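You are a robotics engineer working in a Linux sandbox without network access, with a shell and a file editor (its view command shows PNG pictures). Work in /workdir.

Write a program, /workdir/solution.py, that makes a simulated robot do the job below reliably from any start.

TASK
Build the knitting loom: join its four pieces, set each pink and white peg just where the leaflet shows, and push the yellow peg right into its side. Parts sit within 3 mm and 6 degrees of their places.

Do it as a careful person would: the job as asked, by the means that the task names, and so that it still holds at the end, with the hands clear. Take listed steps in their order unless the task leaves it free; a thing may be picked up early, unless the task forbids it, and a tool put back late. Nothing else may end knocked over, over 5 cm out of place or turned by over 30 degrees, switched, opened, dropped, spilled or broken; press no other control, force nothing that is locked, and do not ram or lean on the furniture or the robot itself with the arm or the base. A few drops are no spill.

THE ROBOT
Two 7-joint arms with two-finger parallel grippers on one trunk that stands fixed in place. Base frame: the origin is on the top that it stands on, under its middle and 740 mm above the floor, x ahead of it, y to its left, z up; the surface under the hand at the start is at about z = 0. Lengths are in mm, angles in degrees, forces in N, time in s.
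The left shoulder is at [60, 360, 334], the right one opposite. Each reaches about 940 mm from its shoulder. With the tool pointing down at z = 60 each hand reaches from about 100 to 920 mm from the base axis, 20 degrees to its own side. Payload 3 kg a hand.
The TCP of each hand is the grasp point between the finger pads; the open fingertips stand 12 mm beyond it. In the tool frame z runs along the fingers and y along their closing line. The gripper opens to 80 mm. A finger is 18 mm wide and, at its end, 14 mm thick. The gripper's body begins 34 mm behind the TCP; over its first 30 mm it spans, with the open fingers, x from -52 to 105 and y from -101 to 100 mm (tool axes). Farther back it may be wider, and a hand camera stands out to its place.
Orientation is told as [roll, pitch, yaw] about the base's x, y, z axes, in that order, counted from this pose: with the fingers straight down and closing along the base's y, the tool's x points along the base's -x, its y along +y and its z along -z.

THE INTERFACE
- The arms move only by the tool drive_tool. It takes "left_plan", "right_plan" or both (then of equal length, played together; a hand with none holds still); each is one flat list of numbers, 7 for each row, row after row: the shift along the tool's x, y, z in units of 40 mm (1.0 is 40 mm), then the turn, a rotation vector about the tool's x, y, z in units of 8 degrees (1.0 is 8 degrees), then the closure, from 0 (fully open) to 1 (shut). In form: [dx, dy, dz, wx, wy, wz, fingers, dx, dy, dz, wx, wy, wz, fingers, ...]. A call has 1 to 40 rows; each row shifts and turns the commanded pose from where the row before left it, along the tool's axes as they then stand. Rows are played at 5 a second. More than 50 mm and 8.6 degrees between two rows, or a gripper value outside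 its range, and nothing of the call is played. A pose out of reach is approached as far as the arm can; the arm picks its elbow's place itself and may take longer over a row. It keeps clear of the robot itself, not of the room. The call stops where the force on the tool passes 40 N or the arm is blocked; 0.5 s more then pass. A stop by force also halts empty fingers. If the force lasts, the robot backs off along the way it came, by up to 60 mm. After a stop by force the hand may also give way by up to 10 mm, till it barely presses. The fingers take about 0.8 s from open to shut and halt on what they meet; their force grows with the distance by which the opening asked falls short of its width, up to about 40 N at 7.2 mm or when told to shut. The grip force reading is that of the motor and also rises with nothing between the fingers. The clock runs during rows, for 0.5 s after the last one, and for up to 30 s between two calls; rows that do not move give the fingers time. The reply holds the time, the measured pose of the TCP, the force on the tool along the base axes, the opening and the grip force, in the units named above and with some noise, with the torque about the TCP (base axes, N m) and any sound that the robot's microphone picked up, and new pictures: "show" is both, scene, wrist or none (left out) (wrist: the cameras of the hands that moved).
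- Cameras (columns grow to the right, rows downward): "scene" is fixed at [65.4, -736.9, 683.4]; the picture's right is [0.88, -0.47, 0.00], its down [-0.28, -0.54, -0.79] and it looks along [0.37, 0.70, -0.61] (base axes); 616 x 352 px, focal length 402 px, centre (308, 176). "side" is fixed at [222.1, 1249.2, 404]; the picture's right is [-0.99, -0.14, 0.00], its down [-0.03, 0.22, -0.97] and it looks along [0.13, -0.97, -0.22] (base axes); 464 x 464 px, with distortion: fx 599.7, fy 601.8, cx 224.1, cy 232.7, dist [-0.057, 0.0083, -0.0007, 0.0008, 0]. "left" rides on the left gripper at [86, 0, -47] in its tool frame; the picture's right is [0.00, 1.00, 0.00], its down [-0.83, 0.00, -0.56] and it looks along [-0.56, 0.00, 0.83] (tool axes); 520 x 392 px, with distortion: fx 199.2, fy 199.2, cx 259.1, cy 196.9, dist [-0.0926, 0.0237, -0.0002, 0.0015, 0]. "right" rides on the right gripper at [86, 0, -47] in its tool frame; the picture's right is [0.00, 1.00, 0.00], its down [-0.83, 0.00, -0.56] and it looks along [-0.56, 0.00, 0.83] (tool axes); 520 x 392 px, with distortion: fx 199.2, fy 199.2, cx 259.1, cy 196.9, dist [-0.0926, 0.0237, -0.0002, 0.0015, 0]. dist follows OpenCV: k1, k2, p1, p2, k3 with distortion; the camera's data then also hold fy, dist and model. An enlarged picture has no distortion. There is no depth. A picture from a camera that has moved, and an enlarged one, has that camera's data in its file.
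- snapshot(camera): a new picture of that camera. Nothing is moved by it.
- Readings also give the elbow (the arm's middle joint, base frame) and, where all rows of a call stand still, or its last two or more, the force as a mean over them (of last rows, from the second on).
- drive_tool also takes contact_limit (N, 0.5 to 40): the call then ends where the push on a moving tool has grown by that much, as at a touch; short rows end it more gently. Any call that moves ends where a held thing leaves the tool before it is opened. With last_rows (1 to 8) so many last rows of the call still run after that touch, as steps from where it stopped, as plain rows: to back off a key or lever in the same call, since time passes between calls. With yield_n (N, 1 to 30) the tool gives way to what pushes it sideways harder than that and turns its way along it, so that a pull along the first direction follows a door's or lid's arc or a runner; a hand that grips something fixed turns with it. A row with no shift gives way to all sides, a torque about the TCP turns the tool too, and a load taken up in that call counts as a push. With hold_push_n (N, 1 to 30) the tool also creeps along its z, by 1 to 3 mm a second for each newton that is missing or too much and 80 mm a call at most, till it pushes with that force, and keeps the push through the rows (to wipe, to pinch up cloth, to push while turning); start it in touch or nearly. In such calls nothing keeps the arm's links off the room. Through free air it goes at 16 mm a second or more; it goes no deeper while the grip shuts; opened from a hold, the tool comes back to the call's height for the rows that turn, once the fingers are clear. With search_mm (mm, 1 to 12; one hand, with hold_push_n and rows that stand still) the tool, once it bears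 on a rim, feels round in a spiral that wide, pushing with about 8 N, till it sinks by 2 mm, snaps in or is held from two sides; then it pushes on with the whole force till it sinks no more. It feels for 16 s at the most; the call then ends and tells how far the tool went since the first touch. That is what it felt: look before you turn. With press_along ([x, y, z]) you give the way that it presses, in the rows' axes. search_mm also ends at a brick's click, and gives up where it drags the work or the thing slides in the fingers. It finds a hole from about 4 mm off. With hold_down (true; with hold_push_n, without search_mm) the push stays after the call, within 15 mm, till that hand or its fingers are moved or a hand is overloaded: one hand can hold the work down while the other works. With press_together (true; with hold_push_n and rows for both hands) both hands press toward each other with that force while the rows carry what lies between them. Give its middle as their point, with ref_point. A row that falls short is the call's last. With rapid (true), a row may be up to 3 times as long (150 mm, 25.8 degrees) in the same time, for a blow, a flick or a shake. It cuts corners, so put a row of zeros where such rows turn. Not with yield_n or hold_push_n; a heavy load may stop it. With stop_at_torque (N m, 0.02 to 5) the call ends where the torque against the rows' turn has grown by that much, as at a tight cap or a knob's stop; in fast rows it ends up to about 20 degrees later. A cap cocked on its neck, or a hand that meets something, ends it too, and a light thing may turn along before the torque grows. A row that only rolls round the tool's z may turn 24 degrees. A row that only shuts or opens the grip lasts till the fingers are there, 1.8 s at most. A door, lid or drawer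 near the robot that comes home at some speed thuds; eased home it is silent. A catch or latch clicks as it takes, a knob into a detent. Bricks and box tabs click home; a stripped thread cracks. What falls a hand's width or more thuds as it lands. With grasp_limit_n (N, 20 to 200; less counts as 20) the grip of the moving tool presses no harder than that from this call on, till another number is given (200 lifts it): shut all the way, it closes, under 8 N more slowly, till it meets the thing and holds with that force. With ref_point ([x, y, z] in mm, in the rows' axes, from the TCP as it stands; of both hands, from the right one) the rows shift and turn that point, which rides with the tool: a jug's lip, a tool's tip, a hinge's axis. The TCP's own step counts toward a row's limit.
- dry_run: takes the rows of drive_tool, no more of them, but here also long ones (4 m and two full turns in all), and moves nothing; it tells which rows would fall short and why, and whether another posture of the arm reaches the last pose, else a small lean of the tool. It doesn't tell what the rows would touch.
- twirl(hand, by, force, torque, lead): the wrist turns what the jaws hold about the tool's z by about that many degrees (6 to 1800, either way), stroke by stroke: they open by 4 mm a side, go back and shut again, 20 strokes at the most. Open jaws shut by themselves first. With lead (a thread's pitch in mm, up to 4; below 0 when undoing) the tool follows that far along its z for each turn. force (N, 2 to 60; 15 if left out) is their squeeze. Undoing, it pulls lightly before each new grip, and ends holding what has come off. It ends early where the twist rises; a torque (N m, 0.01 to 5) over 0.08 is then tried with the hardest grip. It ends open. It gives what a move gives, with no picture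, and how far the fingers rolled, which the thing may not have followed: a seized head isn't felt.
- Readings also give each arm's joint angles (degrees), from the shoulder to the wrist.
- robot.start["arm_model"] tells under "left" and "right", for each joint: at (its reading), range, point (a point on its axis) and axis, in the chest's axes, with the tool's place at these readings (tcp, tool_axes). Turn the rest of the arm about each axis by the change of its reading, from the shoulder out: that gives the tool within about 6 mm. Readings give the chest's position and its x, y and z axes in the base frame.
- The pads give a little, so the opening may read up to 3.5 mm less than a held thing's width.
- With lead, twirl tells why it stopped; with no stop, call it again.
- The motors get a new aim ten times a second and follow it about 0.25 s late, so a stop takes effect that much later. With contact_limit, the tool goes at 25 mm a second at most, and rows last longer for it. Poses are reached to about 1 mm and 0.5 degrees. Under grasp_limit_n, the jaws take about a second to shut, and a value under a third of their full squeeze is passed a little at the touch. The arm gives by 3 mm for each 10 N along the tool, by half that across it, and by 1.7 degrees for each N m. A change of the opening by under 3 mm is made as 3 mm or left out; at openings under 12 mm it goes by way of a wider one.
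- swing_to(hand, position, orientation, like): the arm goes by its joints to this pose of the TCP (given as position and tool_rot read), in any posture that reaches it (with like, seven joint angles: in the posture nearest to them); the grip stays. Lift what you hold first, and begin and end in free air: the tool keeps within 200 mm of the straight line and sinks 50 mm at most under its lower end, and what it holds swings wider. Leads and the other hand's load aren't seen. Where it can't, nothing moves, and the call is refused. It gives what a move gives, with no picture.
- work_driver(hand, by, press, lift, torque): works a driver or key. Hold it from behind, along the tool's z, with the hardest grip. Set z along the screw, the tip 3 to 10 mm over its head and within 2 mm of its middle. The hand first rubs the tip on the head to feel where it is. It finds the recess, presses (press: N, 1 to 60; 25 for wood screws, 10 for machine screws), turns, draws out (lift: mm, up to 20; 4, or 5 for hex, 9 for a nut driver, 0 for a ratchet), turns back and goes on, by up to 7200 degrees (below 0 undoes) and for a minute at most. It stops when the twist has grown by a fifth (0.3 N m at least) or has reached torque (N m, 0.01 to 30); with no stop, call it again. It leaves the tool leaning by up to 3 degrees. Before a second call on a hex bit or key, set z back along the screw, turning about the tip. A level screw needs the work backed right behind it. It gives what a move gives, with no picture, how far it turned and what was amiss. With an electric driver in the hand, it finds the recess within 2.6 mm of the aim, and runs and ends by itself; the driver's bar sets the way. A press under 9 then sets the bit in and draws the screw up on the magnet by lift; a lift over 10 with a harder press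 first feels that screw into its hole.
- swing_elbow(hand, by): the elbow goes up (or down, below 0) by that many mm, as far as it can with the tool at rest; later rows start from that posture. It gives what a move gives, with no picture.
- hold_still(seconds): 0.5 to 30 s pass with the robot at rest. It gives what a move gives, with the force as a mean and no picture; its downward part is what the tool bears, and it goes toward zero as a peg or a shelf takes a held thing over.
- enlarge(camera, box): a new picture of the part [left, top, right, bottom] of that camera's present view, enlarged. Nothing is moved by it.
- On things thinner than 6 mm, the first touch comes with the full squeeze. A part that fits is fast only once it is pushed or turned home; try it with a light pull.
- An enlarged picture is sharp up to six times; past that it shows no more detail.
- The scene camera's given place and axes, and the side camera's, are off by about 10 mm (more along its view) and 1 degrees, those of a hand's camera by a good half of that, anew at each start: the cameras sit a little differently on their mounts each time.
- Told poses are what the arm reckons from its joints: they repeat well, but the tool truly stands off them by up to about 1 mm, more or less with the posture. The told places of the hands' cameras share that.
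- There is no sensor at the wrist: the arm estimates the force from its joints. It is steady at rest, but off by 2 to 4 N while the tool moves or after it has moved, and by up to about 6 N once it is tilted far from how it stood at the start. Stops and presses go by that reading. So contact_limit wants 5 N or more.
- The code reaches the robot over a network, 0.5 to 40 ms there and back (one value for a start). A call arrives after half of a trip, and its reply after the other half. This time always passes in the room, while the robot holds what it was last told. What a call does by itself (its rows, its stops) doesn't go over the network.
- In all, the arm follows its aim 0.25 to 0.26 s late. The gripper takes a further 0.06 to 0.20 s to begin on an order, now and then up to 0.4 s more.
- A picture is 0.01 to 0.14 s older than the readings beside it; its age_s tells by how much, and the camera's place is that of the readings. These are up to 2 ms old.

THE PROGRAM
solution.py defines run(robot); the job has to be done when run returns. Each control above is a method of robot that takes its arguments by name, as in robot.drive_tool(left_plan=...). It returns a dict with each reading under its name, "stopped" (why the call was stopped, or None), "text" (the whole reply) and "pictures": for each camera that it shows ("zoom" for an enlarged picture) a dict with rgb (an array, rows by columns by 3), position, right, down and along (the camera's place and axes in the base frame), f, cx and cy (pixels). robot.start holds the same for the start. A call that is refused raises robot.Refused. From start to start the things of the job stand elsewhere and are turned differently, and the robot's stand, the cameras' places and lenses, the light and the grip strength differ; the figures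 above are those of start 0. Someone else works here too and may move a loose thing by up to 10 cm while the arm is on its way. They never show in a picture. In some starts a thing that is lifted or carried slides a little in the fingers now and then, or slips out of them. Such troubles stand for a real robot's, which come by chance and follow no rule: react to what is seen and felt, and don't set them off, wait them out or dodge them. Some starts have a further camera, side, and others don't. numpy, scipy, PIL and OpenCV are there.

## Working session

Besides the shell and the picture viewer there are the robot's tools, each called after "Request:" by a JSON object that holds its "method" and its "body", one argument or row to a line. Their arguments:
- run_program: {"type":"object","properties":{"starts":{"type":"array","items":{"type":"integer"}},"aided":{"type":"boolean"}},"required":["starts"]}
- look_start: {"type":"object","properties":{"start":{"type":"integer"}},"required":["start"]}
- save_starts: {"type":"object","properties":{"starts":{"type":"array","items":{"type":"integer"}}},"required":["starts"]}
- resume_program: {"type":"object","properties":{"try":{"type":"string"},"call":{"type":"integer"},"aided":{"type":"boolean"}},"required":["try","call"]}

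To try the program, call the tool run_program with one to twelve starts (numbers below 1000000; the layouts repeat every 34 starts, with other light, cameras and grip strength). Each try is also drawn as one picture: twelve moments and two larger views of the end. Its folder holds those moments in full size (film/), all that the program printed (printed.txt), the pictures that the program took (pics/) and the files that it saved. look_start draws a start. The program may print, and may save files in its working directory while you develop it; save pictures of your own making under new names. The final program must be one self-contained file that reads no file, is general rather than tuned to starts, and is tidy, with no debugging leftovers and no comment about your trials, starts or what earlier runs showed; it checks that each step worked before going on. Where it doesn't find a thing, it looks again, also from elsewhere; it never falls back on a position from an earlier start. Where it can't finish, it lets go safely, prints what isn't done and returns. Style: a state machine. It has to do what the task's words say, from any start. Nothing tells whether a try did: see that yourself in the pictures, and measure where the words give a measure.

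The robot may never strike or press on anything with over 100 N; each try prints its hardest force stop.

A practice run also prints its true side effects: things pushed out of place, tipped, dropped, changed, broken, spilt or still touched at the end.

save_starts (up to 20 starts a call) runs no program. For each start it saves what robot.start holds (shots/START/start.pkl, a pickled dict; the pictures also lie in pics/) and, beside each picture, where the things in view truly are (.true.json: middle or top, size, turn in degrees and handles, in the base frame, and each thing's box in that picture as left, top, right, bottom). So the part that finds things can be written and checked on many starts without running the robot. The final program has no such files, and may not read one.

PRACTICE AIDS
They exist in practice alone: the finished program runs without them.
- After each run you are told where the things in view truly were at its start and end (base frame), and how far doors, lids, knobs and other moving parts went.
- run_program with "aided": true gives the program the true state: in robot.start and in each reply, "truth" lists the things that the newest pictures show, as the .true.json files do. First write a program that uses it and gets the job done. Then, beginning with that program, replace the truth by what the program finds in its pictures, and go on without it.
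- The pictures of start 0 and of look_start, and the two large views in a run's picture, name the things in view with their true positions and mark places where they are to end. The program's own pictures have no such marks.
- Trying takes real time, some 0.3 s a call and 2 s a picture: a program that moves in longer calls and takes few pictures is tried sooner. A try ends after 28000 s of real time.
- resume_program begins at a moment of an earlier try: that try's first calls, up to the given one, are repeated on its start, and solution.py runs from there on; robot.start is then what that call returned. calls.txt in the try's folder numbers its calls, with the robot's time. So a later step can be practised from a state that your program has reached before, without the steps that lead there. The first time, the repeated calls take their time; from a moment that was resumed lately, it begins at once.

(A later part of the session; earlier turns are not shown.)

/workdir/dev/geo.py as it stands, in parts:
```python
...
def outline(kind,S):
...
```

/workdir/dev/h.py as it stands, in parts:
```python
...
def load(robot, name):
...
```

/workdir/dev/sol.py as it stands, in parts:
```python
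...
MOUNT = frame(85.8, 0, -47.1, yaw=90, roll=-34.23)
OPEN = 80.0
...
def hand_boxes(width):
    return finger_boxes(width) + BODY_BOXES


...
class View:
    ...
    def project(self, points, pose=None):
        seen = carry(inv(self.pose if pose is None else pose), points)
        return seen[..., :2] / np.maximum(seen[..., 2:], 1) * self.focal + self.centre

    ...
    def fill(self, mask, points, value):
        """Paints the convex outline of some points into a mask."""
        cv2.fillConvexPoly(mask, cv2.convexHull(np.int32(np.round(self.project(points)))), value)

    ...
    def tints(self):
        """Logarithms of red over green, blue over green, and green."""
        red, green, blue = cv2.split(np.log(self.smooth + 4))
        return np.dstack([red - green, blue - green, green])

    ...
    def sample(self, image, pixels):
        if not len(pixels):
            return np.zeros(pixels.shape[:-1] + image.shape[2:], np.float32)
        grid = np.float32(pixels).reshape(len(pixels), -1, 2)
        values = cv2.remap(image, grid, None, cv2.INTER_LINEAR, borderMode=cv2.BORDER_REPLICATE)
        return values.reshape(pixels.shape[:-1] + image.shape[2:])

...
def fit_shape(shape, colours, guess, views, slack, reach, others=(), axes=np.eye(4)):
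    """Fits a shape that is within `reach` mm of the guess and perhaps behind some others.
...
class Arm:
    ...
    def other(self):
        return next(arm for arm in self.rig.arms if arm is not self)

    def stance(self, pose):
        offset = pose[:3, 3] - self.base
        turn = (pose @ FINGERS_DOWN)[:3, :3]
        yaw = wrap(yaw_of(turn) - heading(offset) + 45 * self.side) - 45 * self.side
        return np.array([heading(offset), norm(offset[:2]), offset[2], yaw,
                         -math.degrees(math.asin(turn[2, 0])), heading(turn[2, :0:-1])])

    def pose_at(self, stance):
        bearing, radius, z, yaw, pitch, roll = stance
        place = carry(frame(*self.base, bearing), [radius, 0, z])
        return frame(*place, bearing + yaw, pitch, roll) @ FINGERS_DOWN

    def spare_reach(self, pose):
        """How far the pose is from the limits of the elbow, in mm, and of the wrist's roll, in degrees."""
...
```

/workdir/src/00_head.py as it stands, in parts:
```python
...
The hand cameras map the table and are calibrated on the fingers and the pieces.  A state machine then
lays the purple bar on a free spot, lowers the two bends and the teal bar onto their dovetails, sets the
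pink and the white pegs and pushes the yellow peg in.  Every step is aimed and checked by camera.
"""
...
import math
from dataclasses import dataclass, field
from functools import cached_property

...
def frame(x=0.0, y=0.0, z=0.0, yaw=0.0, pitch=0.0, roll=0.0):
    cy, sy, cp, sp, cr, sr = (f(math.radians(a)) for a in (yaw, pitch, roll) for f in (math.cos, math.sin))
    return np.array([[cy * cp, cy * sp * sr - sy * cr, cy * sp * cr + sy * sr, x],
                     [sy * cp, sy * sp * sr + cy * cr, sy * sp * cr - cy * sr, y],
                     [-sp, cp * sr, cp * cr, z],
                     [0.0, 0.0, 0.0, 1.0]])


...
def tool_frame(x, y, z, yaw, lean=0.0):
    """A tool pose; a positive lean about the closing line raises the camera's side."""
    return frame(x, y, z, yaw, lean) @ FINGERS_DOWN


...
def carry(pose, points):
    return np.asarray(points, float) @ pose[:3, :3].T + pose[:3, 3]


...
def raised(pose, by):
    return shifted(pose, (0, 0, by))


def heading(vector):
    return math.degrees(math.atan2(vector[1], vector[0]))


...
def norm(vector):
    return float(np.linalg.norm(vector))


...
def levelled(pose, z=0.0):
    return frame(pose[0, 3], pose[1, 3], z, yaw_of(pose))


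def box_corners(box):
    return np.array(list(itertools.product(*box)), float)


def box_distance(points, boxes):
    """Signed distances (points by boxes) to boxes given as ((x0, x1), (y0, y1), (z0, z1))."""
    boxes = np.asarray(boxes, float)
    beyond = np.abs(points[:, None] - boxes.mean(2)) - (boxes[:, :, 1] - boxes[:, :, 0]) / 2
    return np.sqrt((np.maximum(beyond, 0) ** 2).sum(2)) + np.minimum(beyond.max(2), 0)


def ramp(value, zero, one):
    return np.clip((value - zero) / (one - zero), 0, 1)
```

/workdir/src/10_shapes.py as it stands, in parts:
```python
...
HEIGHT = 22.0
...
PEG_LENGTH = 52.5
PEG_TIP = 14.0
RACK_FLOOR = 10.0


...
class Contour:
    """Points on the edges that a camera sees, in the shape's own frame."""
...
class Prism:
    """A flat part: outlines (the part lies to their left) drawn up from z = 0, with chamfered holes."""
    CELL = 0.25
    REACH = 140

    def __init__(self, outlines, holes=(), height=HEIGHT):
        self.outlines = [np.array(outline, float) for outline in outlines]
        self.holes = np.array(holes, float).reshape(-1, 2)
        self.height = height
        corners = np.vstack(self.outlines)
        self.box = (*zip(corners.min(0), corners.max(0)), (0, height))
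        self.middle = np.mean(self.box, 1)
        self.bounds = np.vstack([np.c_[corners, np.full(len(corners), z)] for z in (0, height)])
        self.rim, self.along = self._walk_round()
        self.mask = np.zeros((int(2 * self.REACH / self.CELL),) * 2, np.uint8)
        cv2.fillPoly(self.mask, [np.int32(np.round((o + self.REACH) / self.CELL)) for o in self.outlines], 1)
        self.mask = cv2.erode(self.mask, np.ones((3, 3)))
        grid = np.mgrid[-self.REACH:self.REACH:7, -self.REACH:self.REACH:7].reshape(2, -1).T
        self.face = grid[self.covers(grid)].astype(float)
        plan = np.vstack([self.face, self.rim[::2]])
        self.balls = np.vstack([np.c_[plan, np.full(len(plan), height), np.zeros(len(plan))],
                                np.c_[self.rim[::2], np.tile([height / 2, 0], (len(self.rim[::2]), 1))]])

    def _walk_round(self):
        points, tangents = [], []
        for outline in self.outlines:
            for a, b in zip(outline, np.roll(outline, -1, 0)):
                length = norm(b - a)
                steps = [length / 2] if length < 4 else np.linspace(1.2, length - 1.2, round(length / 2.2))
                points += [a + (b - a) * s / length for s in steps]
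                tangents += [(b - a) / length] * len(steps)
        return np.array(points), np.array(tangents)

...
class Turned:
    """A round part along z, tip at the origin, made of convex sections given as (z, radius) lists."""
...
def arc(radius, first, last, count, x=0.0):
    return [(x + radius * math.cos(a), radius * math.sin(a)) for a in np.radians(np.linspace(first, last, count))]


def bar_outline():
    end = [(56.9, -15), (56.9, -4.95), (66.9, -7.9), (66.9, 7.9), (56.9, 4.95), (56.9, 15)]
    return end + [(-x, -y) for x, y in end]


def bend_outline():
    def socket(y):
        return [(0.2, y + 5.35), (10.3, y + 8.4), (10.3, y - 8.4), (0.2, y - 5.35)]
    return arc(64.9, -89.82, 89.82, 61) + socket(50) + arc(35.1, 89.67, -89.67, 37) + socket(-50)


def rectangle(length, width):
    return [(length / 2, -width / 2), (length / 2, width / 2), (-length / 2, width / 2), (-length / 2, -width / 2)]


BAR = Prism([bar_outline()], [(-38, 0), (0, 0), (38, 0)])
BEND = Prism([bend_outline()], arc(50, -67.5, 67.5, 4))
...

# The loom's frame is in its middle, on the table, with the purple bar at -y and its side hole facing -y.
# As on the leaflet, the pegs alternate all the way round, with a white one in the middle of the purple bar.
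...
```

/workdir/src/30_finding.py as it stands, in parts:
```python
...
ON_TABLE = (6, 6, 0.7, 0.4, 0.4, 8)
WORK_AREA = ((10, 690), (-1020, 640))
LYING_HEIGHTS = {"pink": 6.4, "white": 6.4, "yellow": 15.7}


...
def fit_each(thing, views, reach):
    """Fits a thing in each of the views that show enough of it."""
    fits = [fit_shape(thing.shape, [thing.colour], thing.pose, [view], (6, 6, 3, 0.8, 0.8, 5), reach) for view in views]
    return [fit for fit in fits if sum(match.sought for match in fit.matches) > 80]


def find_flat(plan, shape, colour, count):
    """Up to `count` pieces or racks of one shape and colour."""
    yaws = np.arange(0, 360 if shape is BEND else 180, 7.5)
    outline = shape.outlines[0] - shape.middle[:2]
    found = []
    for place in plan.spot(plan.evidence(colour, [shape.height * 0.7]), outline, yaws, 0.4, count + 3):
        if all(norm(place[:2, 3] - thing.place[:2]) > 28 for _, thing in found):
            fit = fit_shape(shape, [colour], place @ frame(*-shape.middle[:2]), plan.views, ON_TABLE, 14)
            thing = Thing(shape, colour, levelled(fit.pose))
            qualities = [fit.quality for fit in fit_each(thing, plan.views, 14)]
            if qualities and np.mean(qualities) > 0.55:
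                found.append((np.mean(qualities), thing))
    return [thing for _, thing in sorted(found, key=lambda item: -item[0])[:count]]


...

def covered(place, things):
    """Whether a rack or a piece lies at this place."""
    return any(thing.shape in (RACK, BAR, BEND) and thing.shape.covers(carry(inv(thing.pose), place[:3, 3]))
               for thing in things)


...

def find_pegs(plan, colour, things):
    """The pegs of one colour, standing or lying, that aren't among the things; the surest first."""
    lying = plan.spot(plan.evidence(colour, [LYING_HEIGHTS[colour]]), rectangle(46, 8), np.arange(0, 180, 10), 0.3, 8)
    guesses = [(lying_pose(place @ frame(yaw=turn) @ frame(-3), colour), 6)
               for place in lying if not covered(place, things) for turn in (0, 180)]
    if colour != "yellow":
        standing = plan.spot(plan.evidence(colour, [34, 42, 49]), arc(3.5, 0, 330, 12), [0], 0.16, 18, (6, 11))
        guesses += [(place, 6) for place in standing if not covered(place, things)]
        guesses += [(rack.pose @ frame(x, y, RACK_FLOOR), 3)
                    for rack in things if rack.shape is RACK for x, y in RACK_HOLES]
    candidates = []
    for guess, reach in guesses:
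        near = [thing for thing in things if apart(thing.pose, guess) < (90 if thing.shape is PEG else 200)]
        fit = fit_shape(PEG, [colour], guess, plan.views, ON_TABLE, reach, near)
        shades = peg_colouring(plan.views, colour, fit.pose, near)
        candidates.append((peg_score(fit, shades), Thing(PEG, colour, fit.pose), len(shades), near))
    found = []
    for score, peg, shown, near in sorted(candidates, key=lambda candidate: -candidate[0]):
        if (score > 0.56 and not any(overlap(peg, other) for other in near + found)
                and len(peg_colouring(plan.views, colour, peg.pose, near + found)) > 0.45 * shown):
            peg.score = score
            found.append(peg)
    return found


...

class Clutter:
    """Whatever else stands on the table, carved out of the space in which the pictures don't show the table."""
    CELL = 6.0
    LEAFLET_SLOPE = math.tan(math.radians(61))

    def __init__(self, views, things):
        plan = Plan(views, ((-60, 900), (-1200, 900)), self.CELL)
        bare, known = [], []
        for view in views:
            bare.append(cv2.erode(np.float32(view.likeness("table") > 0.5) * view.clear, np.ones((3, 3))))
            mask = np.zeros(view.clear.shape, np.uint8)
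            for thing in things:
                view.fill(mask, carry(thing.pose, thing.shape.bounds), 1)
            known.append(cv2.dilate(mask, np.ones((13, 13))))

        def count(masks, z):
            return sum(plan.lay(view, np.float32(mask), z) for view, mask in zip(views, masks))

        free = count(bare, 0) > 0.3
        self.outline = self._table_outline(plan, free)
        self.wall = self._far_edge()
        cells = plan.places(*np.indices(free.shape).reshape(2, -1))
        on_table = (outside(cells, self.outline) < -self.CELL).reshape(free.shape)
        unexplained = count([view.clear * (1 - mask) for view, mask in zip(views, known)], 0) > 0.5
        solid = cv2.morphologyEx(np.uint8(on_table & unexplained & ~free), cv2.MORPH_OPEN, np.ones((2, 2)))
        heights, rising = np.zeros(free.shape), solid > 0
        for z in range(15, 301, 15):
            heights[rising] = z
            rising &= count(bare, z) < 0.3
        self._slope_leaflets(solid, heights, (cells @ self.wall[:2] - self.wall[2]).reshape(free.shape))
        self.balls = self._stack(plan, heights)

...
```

View /workdir/pics/m.png

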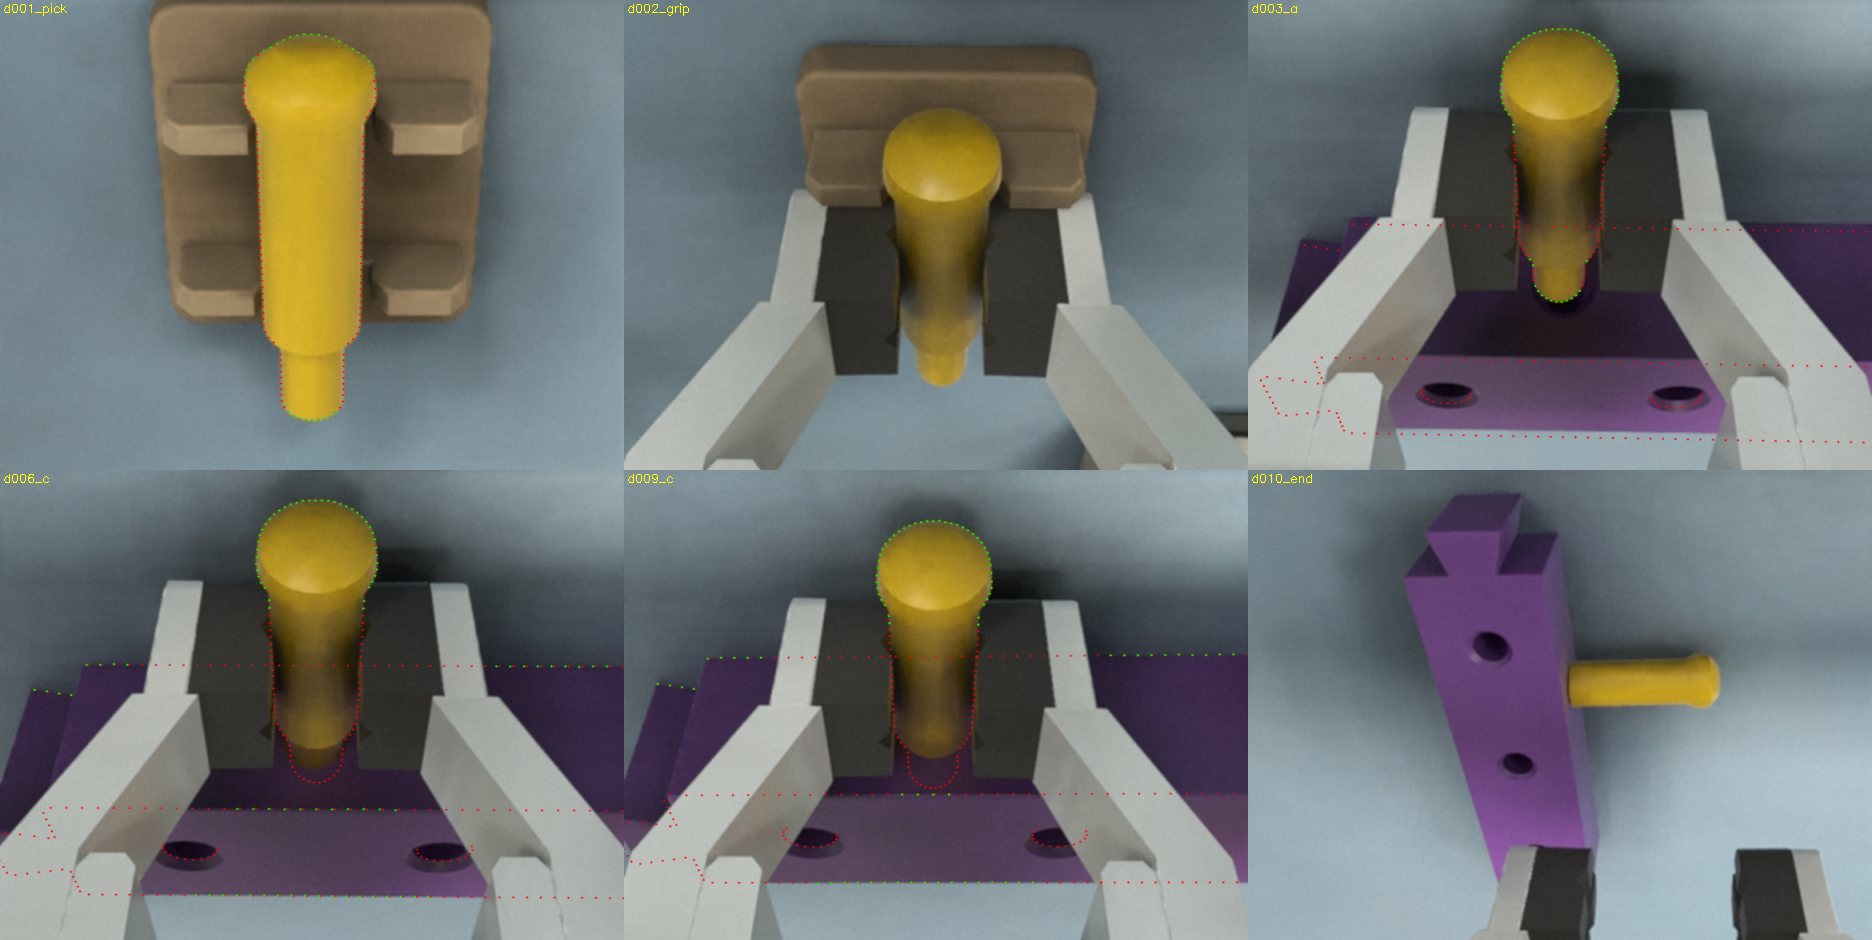

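```bash
cd /workdir
python3 - <<'P'
s=open('src/00_head.py').read()
s=s.replace("from dataclasses import dataclass, field\n","from collections import Counter\nfrom dataclasses import dataclass, field, replace\nfrom enum import Enum, auto\n")
s=s.replace('''def box_corners(box):''','''def cube(middle, half):
    return box_corners([(-half, half)] * 3) + middle


def box_corners(box):''')
open('src/00_head.py','w').write(s)

s=open('src/10_shapes.py').read()
s=s.replace("RACK_FLOOR = 10.0\n","")
s=s.replace('''    def __init__(self, outlines, holes=(), height=HEIGHT):
        self.outlines = [np.array(outline, float) for outline in outlines]
        self.holes = np.array(holes, float).reshape(-1, 2)
        self.height = height
        corners = np.vstack(self.outlines)
        self.box = (*zip(corners.min(0), corners.max(0)), (0, height))
        self.middle = np.mean(self.box, 1)
        self.bounds = np.vstack([np.c_[corners, np.full(len(corners), z)] for z in (0, height)])
''','''    def __init__(self, outline, holes=(), height=HEIGHT, all_drilled=True):
        self.outline = np.array(outline, float)
        self.holes = np.array(holes if all_drilled else (), float).reshape(-1, 2)
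        self.peg_seats = [frame(x, y, height - PEG_TIP) for x, y in holes]
        self.height = height
        self.box = (*zip(self.outline.min(0), self.outline.max(0)), (0, height))
        self.middle = np.mean(self.box, 1)
        self.bounds = np.vstack([np.c_[self.outline, np.full(len(self.outline), z)] for z in (0, height)])
''')
s=s.replace("[np.int32(np.round((o + self.REACH) / self.CELL)) for o in self.outlines]","[np.int32(np.round((self.outline + self.REACH) / self.CELL))]")
s=s.replace('''        for outline in self.outlines:
            for a, b in zip(outline, np.roll(outline, -1, 0)):
                length = norm(b - a)
                steps = [length / 2] if length < 4 else np.linspace(1.2, length - 1.2, round(length / 2.2))
                points += [a + (b - a) * s / length for s in steps]
                tangents += [(b - a) / length] * len(steps)
''','''        for a, b in zip(self.outline, np.roll(self.outline, -1, 0)):
            length = norm(b - a)
            steps = [length / 2] if length < 4 else np.linspace(1.2, length - 1.2, round(length / 2.2))
            points += [a + (b - a) * s / length for s in steps]
            tangents += [(b - a) / length] * len(steps)
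''')
s=s.replace('"""A flat part: outlines (the part lies to their left) drawn up from z = 0, with chamfered holes."""','"""A flat part: an anticlockwise outline drawn up from z = 0, with chamfered holes."""')
s=s.replace("    REACH = 140\n","    REACH = 91\n")
a=s.index("BAR = Prism(")
s=s[:a]+'''BAR = Prism(bar_outline(), [(-38, 0), (0, 0), (38, 0)])
BEND = Prism(bend_outline(), arc(50, -67.5, 67.5, 4))
RACK = Prism(rectangle(169.6, 79.5), list(itertools.product((-66, -22, 22, 66), (-22, 22))), 24.0, all_drilled=False)
CRADLE = Prism(rectangle(46, 46), height=16.0)
PEG = Turned([[(0, 3.1), (0.9, 4), (PEG_TIP, 4)],
              [(PEG_TIP, 6), (44, 6)],
              [(44, 6), (47, 7.3), (50, 6.9), (PEG_LENGTH, 3.9)]])
SIDE_HOLE = frame(19, -15, 11, yaw=-90, pitch=90)


@dataclass(eq=False)
class Thing:
    shape: object
    colour: str
    pose: np.ndarray

    @property
    def place(self):
        return carry(self.pose, self.shape.middle)

    @property
    def bounds(self):
        return carry(self.pose, self.shape.bounds)

    @property
    def upright(self):
        return self.pose[2, 2] > 0.9

    @property
    def name(self):
        return f"{self.colour} {'peg' if self.shape is PEG else 'bend' if self.shape is BEND else 'bar'}"

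    def balls(self):
        """Balls (x, y, z, radius) that stand for the thing in checks for clearance."""
        return np.c_[carry(self.pose, self.shape.balls[:, :3]), self.shape.balls[:, 3]]


class Group:
    """Things taken as one rigid shape, whose frame is the base's."""

    def __init__(self, things):
        self.things = things
        self.bounds = np.vstack([thing.bounds for thing in things])
        self.middle = self.bounds.mean(0)

    def contour(self, eye):
        parts = []
        for thing in self.things:
            own = thing.shape.contour(carry(inv(thing.pose), eye))
            turn = thing.pose[:3, :3].T
            parts.append((carry(thing.pose, own.points), own.tangents @ turn, own.outward @ turn, own.kinds))
        return Contour(*map(np.concatenate, zip(*parts)))
'''
open('src/10_shapes.py','w').write(s)

s=open('src/30_finding.py').read()
a=s.index("def find_flat(plan"); b=s.index("def covered(")
s=s[:a]+'''def confirm_flat(shape, colour, guess, views):
    """The piece or rack that lies near a guess, and how well it fits."""
    thing = Thing(shape, colour, levelled(fit_shape(shape, [colour], guess, views, ON_TABLE, 14).pose))
    return thing, np.mean([fit.quality for fit in fit_each(thing, views, 14)] or [0])


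def find_flat(plan, shape, colour, count, known):
    """Up to `count` pieces or racks of one shape and colour that aren't among the known things."""
    yaws = np.arange(0, 360 if shape is BEND else 180, 7.5)
    evidence = plan.evidence(colour, [shape.height * 0.7])
    found = []
    for place in plan.spot(evidence, shape.outline - shape.middle[:2], yaws, 0.4, count + 3) if count else []:
        if all(norm(place[:2, 3] - thing.place[:2]) > 28 for thing in known + [thing for thing, _ in found]):
            found.append(confirm_flat(shape, colour, place @ frame(*-shape.middle[:2]), plan.views))
            if found[-1][1] < 0.55:
                found.pop()
    return [thing for thing, _ in sorted(found, key=lambda item: -item[1])[:count]]


def find_flats(plan, known=()):
    """The known pieces and all the other pieces and racks."""
    things = list(known)
    for (shape, colour), count in STOCK.items():
        if shape is not PEG:
            things += find_flat(plan, shape, colour, count - len(of_kind(things, shape, colour)), things)
    return things


def of_kind(things, shape, colour):
    return [thing for thing in things if thing.shape is shape and thing.colour == colour]


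def lying_pose(place, on_cradle=False):
    """A peg that lies with its middle at this place and its head toward the place's x."""
    height, slope = (15.7, 0) if on_cradle else (6.5, 2.3)
    return place @ frame(z=height, pitch=90 - slope) @ frame(z=-PEG_LENGTH / 2)


'''+s[b:]
s=s.replace('LYING_HEIGHTS = {"pink": 6.4, "white": 6.4, "yellow": 15.7}\n','''STOCK = {(BAR, "purple"): 1, (BAR, "teal"): 1, (BEND, "teal"): 2, (RACK, "wood"): 2,
         (PEG, "pink"): 7, (PEG, "white"): 7, (PEG, "yellow"): 1}
''')
a=s.index("def find_pegs("); b=s.index("    candidates = []\n    for guess, reach in guesses:")
s=s[:a]+'''def peg_guesses(plan, colour, things):
    """Poses at which a peg of this colour may lie or stand, each with its uncertainty."""
    guesses = []
    for on_cradle in (False, True) if colour == "yellow" else (False,):
        evidence = plan.evidence(colour, [lying_pose(np.eye(4), on_cradle)[2, 3]])
        guesses += [(lying_pose(place @ frame(yaw=turn) @ frame(-3), on_cradle), 6)
                    for place in plan.spot(evidence, rectangle(46, 8), np.arange(0, 180, 10), 0.3, 8)
                    if not covered(place, things) for turn in (0, 180)]
    if colour == "yellow":
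        return guesses + [(bar.pose @ SIDE_HOLE @ frame(z=-PEG_TIP), 3) for bar in of_kind(things, BAR, "purple")]
    standing = plan.spot(plan.evidence(colour, [34, 42, 49]), arc(3.5, 0, 330, 12), [0], 0.16, 18, (6, 11))
    return (guesses + [(place, 6) for place in standing if not covered(place, things)]
            + [(host.pose @ seat, 3) for host in things if host.shape is not PEG for seat in host.shape.peg_seats])


def find_pegs(plan, colour, things):
    """The pegs of one colour, standing or lying, that aren't among the things; the surest first."""
'''+s[b:].replace("for guess, reach in guesses:","for guess, reach in peg_guesses(plan, colour, things):")
s=s.replace("            peg.score = score\n","")
s=s.replace("            found.append(peg)\n    return found\n","            found.append(peg)\n    return found[:STOCK[PEG, colour]]\n")
s=s.replace("view.fill(mask, carry(thing.pose, thing.shape.bounds), 1)","view.fill(mask, thing.bounds, 1)")
s=s.replace('''class Clutter:''','''def side_hole_contrast(view, bar_pose):
    """How much the place of the side hole differs from the wall beside it; near 0 on the plain side."""
    patch = np.mgrid[-7:7.1:0.5, -7:7.1:0.5, :1].reshape(3, -1).T

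    def roughness(along):
        light = view.sample(view.tints[..., 2], view.project(carry(bar_pose @ frame(along) @ SIDE_HOLE, patch)))
        light = cv2.GaussianBlur(light.reshape(29, 29), (0, 0), 1.5).ravel()
        shading = np.c_[patch[:, :2], patch[:, 0] ** 2, np.ones(len(patch))]
        return np.std(light - shading @ np.linalg.lstsq(shading, light, rcond=None)[0])

    return roughness(0) - min(roughness(-19), roughness(19))


class Clutter:''')
open('src/30_finding.py','w').write(s)
P
cat > src/50_world.py <<'E'
# ---------------------------------------------------------------- keeping clear

WRIST_BOX = ((-55, 55), (-55, 55), (-300, -150))
TRUNK_BALLS = np.array([[-5, 0, z, 70] for z in range(0, 701, 35)], float)
FLOOR = np.mgrid[60:640:15, -930:660:15].reshape(2, -1).T.astype(float)


def lowest_points(pose, boxes):
    boxes = np.asarray(boxes, float)
    return carry(pose, boxes.mean(2))[:, 2] - np.ptp(boxes, axis=2) @ np.abs(pose[2, :3]) / 2


class Room:
    """The obstacles at one moment, and the questions that a plan asks about them."""
    CELL = 4.0
    CORNER = np.array([-200.0, -1200.0])

    def __init__(self, clutter, things, arms):
        self.wall, self.table = clutter.wall, clutter.outline
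        self.large = np.vstack([TRUNK_BALLS] + [arm.balls(False)[:8] for arm in arms])
        self.small = np.vstack([clutter.balls] + [thing.balls() for thing in things])
        self.tree = cKDTree(self.small[:, :3])

    def gap(self, pose, boxes, limit):
        """The least distance, up to the limit, from boxes at this pose to an obstacle."""
        boxes = np.asarray(boxes, float)
        middles, sizes = carry(pose, boxes.mean(2)), np.ptp(boxes, axis=2)
        spans = np.linalg.norm(sizes, axis=1) / 2 + limit + 8
        near = set().union(*self.tree.query_ball_point(middles, spans, return_sorted=False))
        balls = np.vstack([self.large, self.small[list(near)]])
        to_balls = box_distance(carry(inv(pose), balls[:, :3]), boxes) - balls[:, 3:]
        to_wall = self.wall[2] - middles[:, :2] @ self.wall[:2] - sizes @ np.abs(self.wall[:2] @ pose[:2, :3]) / 2
        return min(limit, to_balls.min(), to_wall.min() - 10)

    def hand_gap(self, pose, width, limit):
        boxes = hand_boxes(width) + [WRIST_BOX]
        lowest = lowest_points(pose, boxes)
        return -1.0 if lowest[:6].min() < 0.5 or lowest[6:].min() < 6 else self.gap(pose, boxes, limit)

    def sight_gap(self, point, eye):
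        """How closely the line of sight to a point passes an obstacle."""
        line = point + np.outer(np.arange(20, 90, 6), (eye - point) / norm(eye - point))
        distances, nearest = self.tree.query(line)
        return (distances - self.small[nearest, 3]).min()

    def free_space(self, places, above=-1.0):
        """For places on the table, the distance to its edge or to an obstacle that rises above a height."""
        free = np.zeros((550, 275), np.uint8)
        cv2.fillPoly(free, [np.int32((self.table - self.CORNER) / self.CELL)], 1)
        if above > 0:
            free[:, :int((self.wall[2] - self.CORNER[0]) / self.CELL)] = 1
        balls = np.vstack([self.large, self.small])
        balls = balls[balls[:, 2] + balls[:, 3] > above]
        for column, row, radius in np.unique(np.int32(np.round(np.c_[balls[:, :2] - self.CORNER, balls[:, 3]]
                                                               / self.CELL)), axis=0).tolist():
            cv2.circle(free, (column, row), radius, 0, -1)
        cells = np.clip(np.int32(np.round((places - self.CORNER) / self.CELL)), 0, np.array(free.shape[::-1]) - 1)
        return cv2.distanceTransform(free, cv2.DIST_L2, 5)[cells[..., 1], cells[..., 0]] * self.CELL

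    def route(self, arm, start, goal, width, load=None):
        """Poses that lead up, round the arm's base and down to the goal; None if there is no clear way.

        A load is a shape and its pose in the hand.  Everything passes above the height of a peg.
        """
        def hang(pose):
            lowest = lowest_points(pose, hand_boxes(width)).min()
            return pose[2, 3] - (min(lowest, carry(pose @ load[1], load[0].bounds)[:, 2].min()) if load else lowest)

        def clear(pose):
            return (self.hand_gap(pose, width, 16) >= 16
                    and (load is None or self.gap(pose @ load[1], [load[0].box], 12) >= 12))

        first, last = arm.stance(start), arm.stance(goal)
        least = max(hang(start), hang(goal))
        for height, radius in itertools.product((least + 85, least + 160, 300), (None, 420, 340)):
            high = [np.r_[stance[:2], max(stance[2], height), stance[3:]] for stance in (first, last)]
            corners = high if radius is None else [high[0], *(np.r_[s[0], radius, s[2:]] for s in high), high[1]]
            way = [arm.pose_at(corners[0])]
            for a, b in zip(corners, corners[1:]):
                span = np.abs(b - a) * [math.radians(max(a[1], b[1])) / 110, 1 / 110, 1 / 110, 1 / 24, 1 / 24, 1 / 24]
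                count = math.ceil(max(span.max(), abs(b[0] - a[0] + b[3] - a[3]) / 24, 1e-3))
                way += [arm.pose_at(stance) for stance in np.linspace(a, b, count + 1)[1:]]
            if all(arm.spare_reach(pose) > -3 for pose in way[1:]) and all(clear(pose) for pose in way[1:-1]):
                return [way[0], None, *way[1:], None, goal]
        return None
E
cat > src/55_loom.py <<'E'
# ---------------------------------------------------------------- the loom

# The loom's frame is in its middle, on the table, with the purple bar at -y and its side hole facing -y.
# As on the leaflet, the pegs alternate all the way round, with a white one in the middle of the purple bar.
PIECES = {"purple bar": frame(y=-50), "right bend": frame(57.5), "left bend": frame(-57.5, yaw=180),
          "teal bar": frame(y=50)}
BENDS = {"right bend": -1, "left bend": 1}
HOLES = ([("purple bar", k) for k in range(3)] + [("right bend", k) for k in range(4)]
         + [("teal bar", k) for k in (2, 1, 0)] + [("left bend", k) for k in range(4)])
PEG_SEATS = {f"{('pink', 'white')[number % 2]} peg {number // 2 + 1}": hole for number, hole in enumerate(HOLES)}
YELLOW = "yellow peg"
KINDS = {"purple bar": (BAR, "purple"), "right bend": (BEND, "teal"), "left bend": (BEND, "teal"),
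         "teal bar": (BAR, "teal"), **{seat: (PEG, seat.split()[0]) for seat in [*PEG_SEATS, YELLOW]}}
STEPS = [["purple bar"], list(BENDS), ["teal bar"], *([seat for seat in PEG_SEATS if seat.startswith(colour)]
                                                      for colour in ("pink", "white")), [YELLOW]]


def open_socket(bend, seat):
    """The middle of the socket of a seated bend that takes the teal bar."""
    return carry(bend.pose, [5, -50 * BENDS[seat], 0])


@dataclass
class Berth:
    """A place for a thing.  The thing goes in along its own -z, by `depth`, at the mouths given in its frame."""
    seat: str
    hosts: list
    offset: np.ndarray
    depth: float = 0.0
    mouths: tuple = ((0, 0, 0),)

    @property
    def pose(self):
        if len(self.hosts) == 2:
            right, left = map(open_socket, self.hosts, BENDS)
            span = right - left
            slope = math.degrees(math.asin(span[2] / norm(span)))
            return frame(*(right + left) / 2, heading(span), -slope) @ self.offset
        return self.hosts[0].pose @ self.offset if self.hosts else self.offset

    def turned(self, turn):
        return replace(self, offset=self.offset @ turn)


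class Loom:
    """The site and the things that sit in their seats so far."""

    def __init__(self, site=None):
        self.site = site
        self.parts = {}

    @property
    def pieces(self):
        return [self.parts[seat] for seat in PIECES if seat in self.parts]

    def berth(self, seat):
        """The berth of a seat, or None while the pieces that form it are missing."""
        if seat == "purple bar":
            return Berth(seat, [], self.site @ PIECES[seat])
        needs = list(BENDS) if seat == "teal bar" else [PEG_SEATS[seat][0] if seat in PEG_SEATS else "purple bar"]
        if any(piece not in self.parts for piece in needs):
            return None
        hosts = [self.parts[piece] for piece in needs]
        if seat == "teal bar":
            return Berth(seat, hosts, np.eye(4), HEIGHT, ((62, 0, 0), (-62, 0, 0)))
        if seat in BENDS:
            return Berth(seat, hosts, inv(PIECES["purple bar"]) @ PIECES[seat], HEIGHT, ((5, 50 * BENDS[seat], 0),))
        if seat == YELLOW:
            return Berth(seat, hosts, SIDE_HOLE @ frame(z=-PEG_TIP), PEG_TIP)
        return Berth(seat, hosts, hosts[0].shape.peg_seats[PEG_SEATS[seat][1]], PEG_TIP)

    def misfit(self, seat, thing):
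        """How far, in mm, a thing is from its seat."""
        berth = self.berth(seat)
        if thing.shape is PEG:
            return max(norm(carry(thing.pose, [0, 0, z]) - carry(berth.pose, [0, 0, z])) for z in (PEG_TIP, 35))
        return min(np.linalg.norm(thing.bounds - carry(berth.pose @ turn, thing.shape.bounds), axis=1).max()
                   for turn in symmetries(thing))

    def take(self, seat, thing):
        """Records a thing as seated; the teal bar's frame is turned to agree with the loom's."""
        if seat == "teal bar" and thing.pose[:3, 0] @ self.berth(seat).pose[:3, 0] < 0:
            thing.pose = thing.pose @ frame(yaw=180)
        self.parts[seat] = thing

    @classmethod
    def finished(cls, site):
        """How the loom would stand at a site."""
        loom = cls(site)
        for seat, kind in KINDS.items():
            loom.parts[seat] = Thing(*kind, loom.berth(seat).pose)
        return loom


def symmetries(thing):
    """The turns that leave a thing looking the same."""
    if thing.shape is PEG and thing.upright:
        return [frame(yaw=yaw) for yaw in range(0, 360, 15)]
    return [frame(), frame(yaw=180)] if (thing.shape, thing.colour) == (BAR, "teal") else [frame()]
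E
cat > src/60_planning.py <<'E'
# ---------------------------------------------------------------- planning

@dataclass(eq=False)
class Grasp:
    """The tool's pose in a thing's frame; `joints` are the dovetail seats that its camera sees well."""
    pose: np.ndarray
    opening: float
    cost: float
    joints: tuple = ()


def tip_depth(lean):
    """How far the lowest edge of a leaning fingertip is below the TCP."""
    return 12 * math.cos(math.radians(lean)) + 9 * abs(math.sin(math.radians(lean)))


LEANS = {0: 0.0, 15: 1.2, -15: 2.0, 30: 2.5, 42: 4.5}
BAR_GRASPS = [Grasp(tool_frame(x, 0, 2.5 + tip_depth(lean), yaw, lean), 46, cost + abs(x) / 25,
                    ("teal bar",) * (lean in (0, 15) and x * math.cos(math.radians(yaw)) <= 0))
              for lean, cost in LEANS.items() for x in (0, -19, 19) for yaw in (0, 180)]
BEND_GRASPS = [Grasp(frame(yaw=side * along) @ tool_frame(49.5, 0, 2.5 + tip_depth(lean), -side * 90, lean), 46,
                     cost + abs(along - 30) / 60, (seat,) * (lean in (0, 15) and along >= 15))
               for lean, cost in LEANS.items() for seat, side in BENDS.items() for along in range(-45, 61, 15)]
UPRIGHT_GRASPS = [Grasp(tool_frame(0, 0, 38 - abs(lean) / 20, 0, lean), 24, cost) for lean, cost in LEANS.items()]
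SLANT_GRASP = Grasp(inv(lying_pose(frame())) @ tool_frame(10.5, 0, 1.5 + tip_depth(45), 0, 45), 24, 0.0)
CROSS_GRASPS = [Grasp(frame(z=28, pitch=-90) @ tool_frame(0, 0, 6.9, yaw), 26, 0.0) for yaw in (0, 180)]


def grasps_for(thing):
    if thing.shape is not PEG:
        return BAR_GRASPS if thing.shape is BAR else BEND_GRASPS
    if thing.upright:
        return UPRIGHT_GRASPS
    return CROSS_GRASPS + [SLANT_GRASP] * (thing.colour != "yellow")


def suits(grasp, berth):
    """Whether a thing can be put into a berth with this grasp."""
    if berth.depth == HEIGHT:
        return berth.seat in grasp.joints
    return (berth.pose @ grasp.pose)[2, 2] < -0.67


@dataclass
class Task:
    """One thing, turned by one of its symmetries, goes into a berth."""
    thing: Thing
    turn: np.ndarray
    berth: Berth
    arm: Arm
    grasp: Grasp
    cost: float

    @property
    def pick(self):
        return self.thing.pose @ self.turn @ self.grasp.pose

    @property
    def over_pick(self):
        return raised(self.pick, 72)

    def over_berth(self, held):
        """The tool's pose from which the berth is first looked at: higher if the camera looks at it flatly."""
        tool = self.berth.pose @ frame(z=self.berth.depth + 9) @ inv(held)
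        return raised(tool, 40 if self.berth.seat == YELLOW or tool[2, 0] < -0.4 else 0)


def rate(room, arm, tool, opening, sight):
    """The cost of having the hand at a pose, where it has to see a point; infinite if it can't be there."""
    spare = min(arm.spare_reach(tool), arm.spare_reach(raised(tool, max(0.0, 125 - tool[2, 3]))))
    gap = room.hand_gap(tool, opening, 14) if spare > 0 else 0
    if gap < 1.2:
        return math.inf
    return (5 * ramp(gap, 8, 1) ** 2 + 0.5 * ramp(gap, 14, 4) + 2 * ramp(spare, 25, 0)
            + abs(arm.stance(tool)[3] + 30 * arm.side) / 400
            + ramp(room.sight_gap(sight, carry(raised(tool, 25), MOUNT[:3, 3])), 8, 1))


class Planner:
    """Chooses arms, grasps and places for the things as they stand now."""

    def __init__(self, arms, clutter, things):
        self.arms = arms
        self.clutter = clutter
        self.things = things

    def room(self, without=(), extra=()):
        """The room without some things; the yellow peg's cradle leaves space for the fingers."""
        cradled = any(thing.colour == "yellow" for thing in without)
        things = [thing for thing in self.things if thing not in without and not (cradled and thing.shape is CRADLE)]
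        return Room(self.clutter, things + list(extra), self.arms)

    def holds(self, thing, room=None):
        """For each arm and grasp that can take the thing: the cost and the best turn."""
        room = room or self.room([thing])
        holds = {}
        for arm, grasp in itertools.product(self.arms, grasps_for(thing)):
            costs = [rate(room, arm, thing.pose @ turn @ grasp.pose, grasp.opening, raised(thing.pose, 22)[:3, 3])
                     for turn in (symmetries(thing) if thing.shape is PEG else [frame()])]
            if min(costs) < math.inf:
                holds[arm, grasp] = grasp.cost + min(costs), symmetries(thing)[np.argmin(costs)]
        return holds

    @staticmethod
    def settings(room, arm, grasp, berth):
        """The ways to put a thing into a berth with an arm and a grasp, as (cost, turned berth), the best first."""
        if not suits(grasp, berth):
            return []
        model = Thing(*KINDS.get(berth.seat, (PEG if berth.depth else BEND, "")), berth.pose)
        mouth = raised(berth.pose, 16)[:3, 3]
        ways = [(rate(room, arm, way.pose @ grasp.pose, grasp.opening, mouth), way)
                for way in map(berth.turned, symmetries(model))]
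        return sorted((way for way in ways if way[0] < math.inf), key=lambda way: way[0])

    def tasks(self, thing, berths):
        """The ways to bring a thing straight into one of the berths, the best first."""
        room, tasks = self.room([thing]), []
        for (arm, grasp), (cost, turn) in sorted(self.holds(thing, room).items(), key=lambda hold: hold[1][0]):
            if len(tasks) >= 12 and cost > sorted(task.cost for task in tasks)[0] + 1:
                break
            for berth in berths:
                tasks += [Task(thing, turn, way, arm, grasp, cost + more)
                          for more, way in self.settings(room, arm, grasp, berth)[:2]]
        return sorted(tasks, key=lambda task: task.cost)

    def detours(self, thing, berths, reserved):
        """Ways to lay a thing on a free spot, clear of the reserved things, from where it can go on to a berth."""
        room = self.room([thing], reserved)
        first = self.holds(thing)
        later = self.room([other for other in self.things if other is thing or other.shape in (BAR, BEND) and reserved])
        second = {(arm, grasp): grasp.cost + way[0] for arm in self.arms for grasp in grasps_for(thing)
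                  for berth in berths for way in self.settings(later, arm, grasp, berth)[:1]}
        space = np.minimum(room.free_space(FLOOR), room.free_space(FLOOR, 40) - 30)
        reach = [np.min([np.abs(np.linalg.norm(FLOOR - arm.base[:2], axis=1) - 500) for arm, _ in holds]
                        or [FLOOR[:, 0] * math.inf], axis=0) for holds in (first, second)]
        needed = 40 if thing.shape is PEG else 55
        costs = (4 * ramp(space, needed + 60, needed) + 3 * ramp(np.maximum(*reach), 120, 300)
                 + np.linalg.norm(FLOOR - thing.place[:2], axis=1) / 600)
        costs[(space < needed) | (np.maximum(*reach) > 290)] = math.inf
        tasks = []
        while costs.min() < math.inf and len(tasks) < 12:
            spot, cost = FLOOR[costs.argmin()], costs.min()
            costs[np.linalg.norm(FLOOR - spot, axis=1) < 50] = math.inf
            for yaw in range(0, 360, 30):
                tasks += self._stopover(thing, frame(*spot, 0, yaw), room, first, second, cost)
        return sorted(tasks, key=lambda task: task.cost)

    @staticmethod
    def _stopover(thing, place, room, first, second, cost):
        if thing.shape is PEG:
            pose = place if thing.upright else lying_pose(place)
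        else:
            pose = place @ frame(*-thing.shape.middle[:2])
        if room.gap(pose, [thing.shape.box], 15) < 15:
            return []

        def cheapest(costs):
            best = math.inf, None, None
            for (arm, grasp), own in sorted(costs.items(), key=lambda item: item[1]):
                if own < best[0] - 0.7:
                    total = own + rate(room, arm, pose @ grasp.pose, grasp.opening, raised(pose, 22)[:3, 3])
                    best = (total, arm, grasp) if total < best[0] else best
            return best

        onward = cheapest(second)[0]
        there, arm, grasp = cheapest({hold: first[hold][0] for hold in first if onward < math.inf})
        return [Task(thing, first[arm, grasp][1], Berth("", [], pose), arm, grasp, cost + there + onward)] if arm else []

    def sites(self):
        """Places for the loom that are roomy and in reach, each with a rough cost."""
        model = Loom.finished(frame())
        rim = np.vstack([piece.bounds[::3, :2] for piece in model.pieces] + [[(0, 65), (0, -65), (0, 0)]])
        rim = np.vstack([rim, [(x, y) for x in (-5, 43) for y in (-90, -125)]])
        holes = np.array([model.parts[seat].pose[:2, 3] for seat in PEG_SEATS])
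        yaws = range(0, 360, 15)
        spots = FLOOR[(np.abs(FLOOR[:, 1]) < 620) & (FLOOR[:, 0] > 130)]
        rims, holes = (np.array([spots[:, None] + points @ frame(yaw=yaw)[:2, :2].T for yaw in yaws])
                       for points in (rim, holes))
        pieces = [thing for thing in self.things if thing.shape in (BAR, BEND)]
        room = self.room(pieces)
        low, middle, high = (room.free_space(rims, above).min(2) for above in (-1, 40, 75))
        costs = 3 * ramp(low, 70, 20) ** 2 + 2 * ramp(middle, 110, 30) ** 2 + 4 * ramp(high, 140, 50) ** 2
        costs[(low < 20) | (high < 50)] = math.inf
        for piece in pieces:
            if piece.colour == "teal":
                costs += 1.5 * (cKDTree(piece.balls()[:, :2]).query(rims[:, :, :-4], distance_upper_bound=50)[0].min(2)
                                < SITE_MARGIN + 5)
        radii = {arm: np.linalg.norm(holes - arm.base[:2], axis=3) for arm in self.arms}
        strain = {arm: 8 * ramp(radii[arm].max(2), 745, 785) + 4 * ramp(radii[arm].min(2), 320, 200)
                  for arm in self.arms}
        for arms in {frozenset(arm for arm, _ in self.holds(peg, self.room(pieces + [peg])))
                     for peg in self.things if peg.shape is PEG}:
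            costs += np.min([strain[arm] for arm in arms], axis=0) if arms else 0
        for yaw, row in zip(yaws, costs):
            for _ in range(3):
                if row.min() < costs.min() + 6:
                    yield row.min(), frame(*spots[row.argmin()], 0, yaw)
                    row = np.where(np.linalg.norm(spots - spots[row.argmin()], axis=1) < 45, math.inf, row)

    def choose_site(self):
        """The site at which all the seats can be served with the least trouble."""
        parts = [thing for thing in self.things if thing.shape in (BAR, BEND) or thing.colour == "yellow"]
        holds = {thing: self.holds(thing) for thing in parts}
        bare = self.room([thing for thing in parts if thing.shape is not PEG])
        best = math.inf, None
        for cost, site in sorted(self.sites(), key=lambda item: item[0]):
            if cost >= best[0] - 2:
                break
            loom = Loom.finished(site)
            full = self.room([thing for thing in self.things if thing.shape not in (RACK, CRADLE)],
                             [loom.parts[seat] for seat in PEG_SEATS])
            costs = {}
            for thing, seat in itertools.product(parts, [*PIECES, YELLOW]):
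                if (thing.shape, thing.colour) == KINDS[seat]:
                    free = thing.colour == "teal" and in_the_way(thing, loom)
                    detour = 0 if free else 5 if seat == YELLOW else 1.5
                    costs[thing, seat] = min(
                        [grasp.cost + way[0] + min(detour, holds[thing].get((arm, grasp), [math.inf])[0])
                         for arm in self.arms for grasp in grasps_for(thing)
                         for way in self.settings(full if seat == YELLOW else bare, arm, grasp, loom.berth(seat))[:1]],
                        default=math.inf)
            bends = of_kind(parts, BEND, "teal")
            cost += sum(value for (_, seat), value in costs.items() if seat not in BENDS)
            cost += min(sum(costs[pair] for pair in zip(bends, seats)) for seats in itertools.permutations(BENDS))
            best = (cost, site) if cost < best[0] else best
        return best[1]


SITE_MARGIN = 32.0


def in_the_way(thing, loom):
    """Whether a loose thing lies where the pieces of this finished loom and the fingers that lay them will be."""
    ring = np.vstack([piece.balls()[:, :2] for piece in loom.pieces])
    return cKDTree(ring).query(thing.balls()[:, :2])[0].min() < SITE_MARGIN


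def vantages(room, arms, point, bearing):
    """Arms and tool poses, the best first, that show a point slantwise from about this bearing."""
    found = []
    for arm, aside, turn, lean, away in itertools.product(arms, (0, -20, 20, -38, 38), (0, -30, 30, -60, 60),
                                                          (0, 20), (165, 120)):
        eye = point + carry(frame(yaw=bearing + aside), [away, 0, 185])
        tool = tool_frame(*eye, bearing + aside + 180 + turn, lean) @ frame(*-MOUNT[:3, 3])
        x, y, depth = carry(inv(tool @ MOUNT), point)
        if (abs(x) < 0.8 * depth and -0.65 * depth < y < 0.2 * depth and arm.spare_reach(tool) > 10
                and room.hand_gap(tool, OPEN, 25) >= 25 and room.sight_gap(point, eye) > 5):
            found.append((2 * abs(aside) + abs(turn) + lean - away / 2, arm, tool))
    return sorted(found, key=lambda item: item[0])
E
```

```text
(no output)
```

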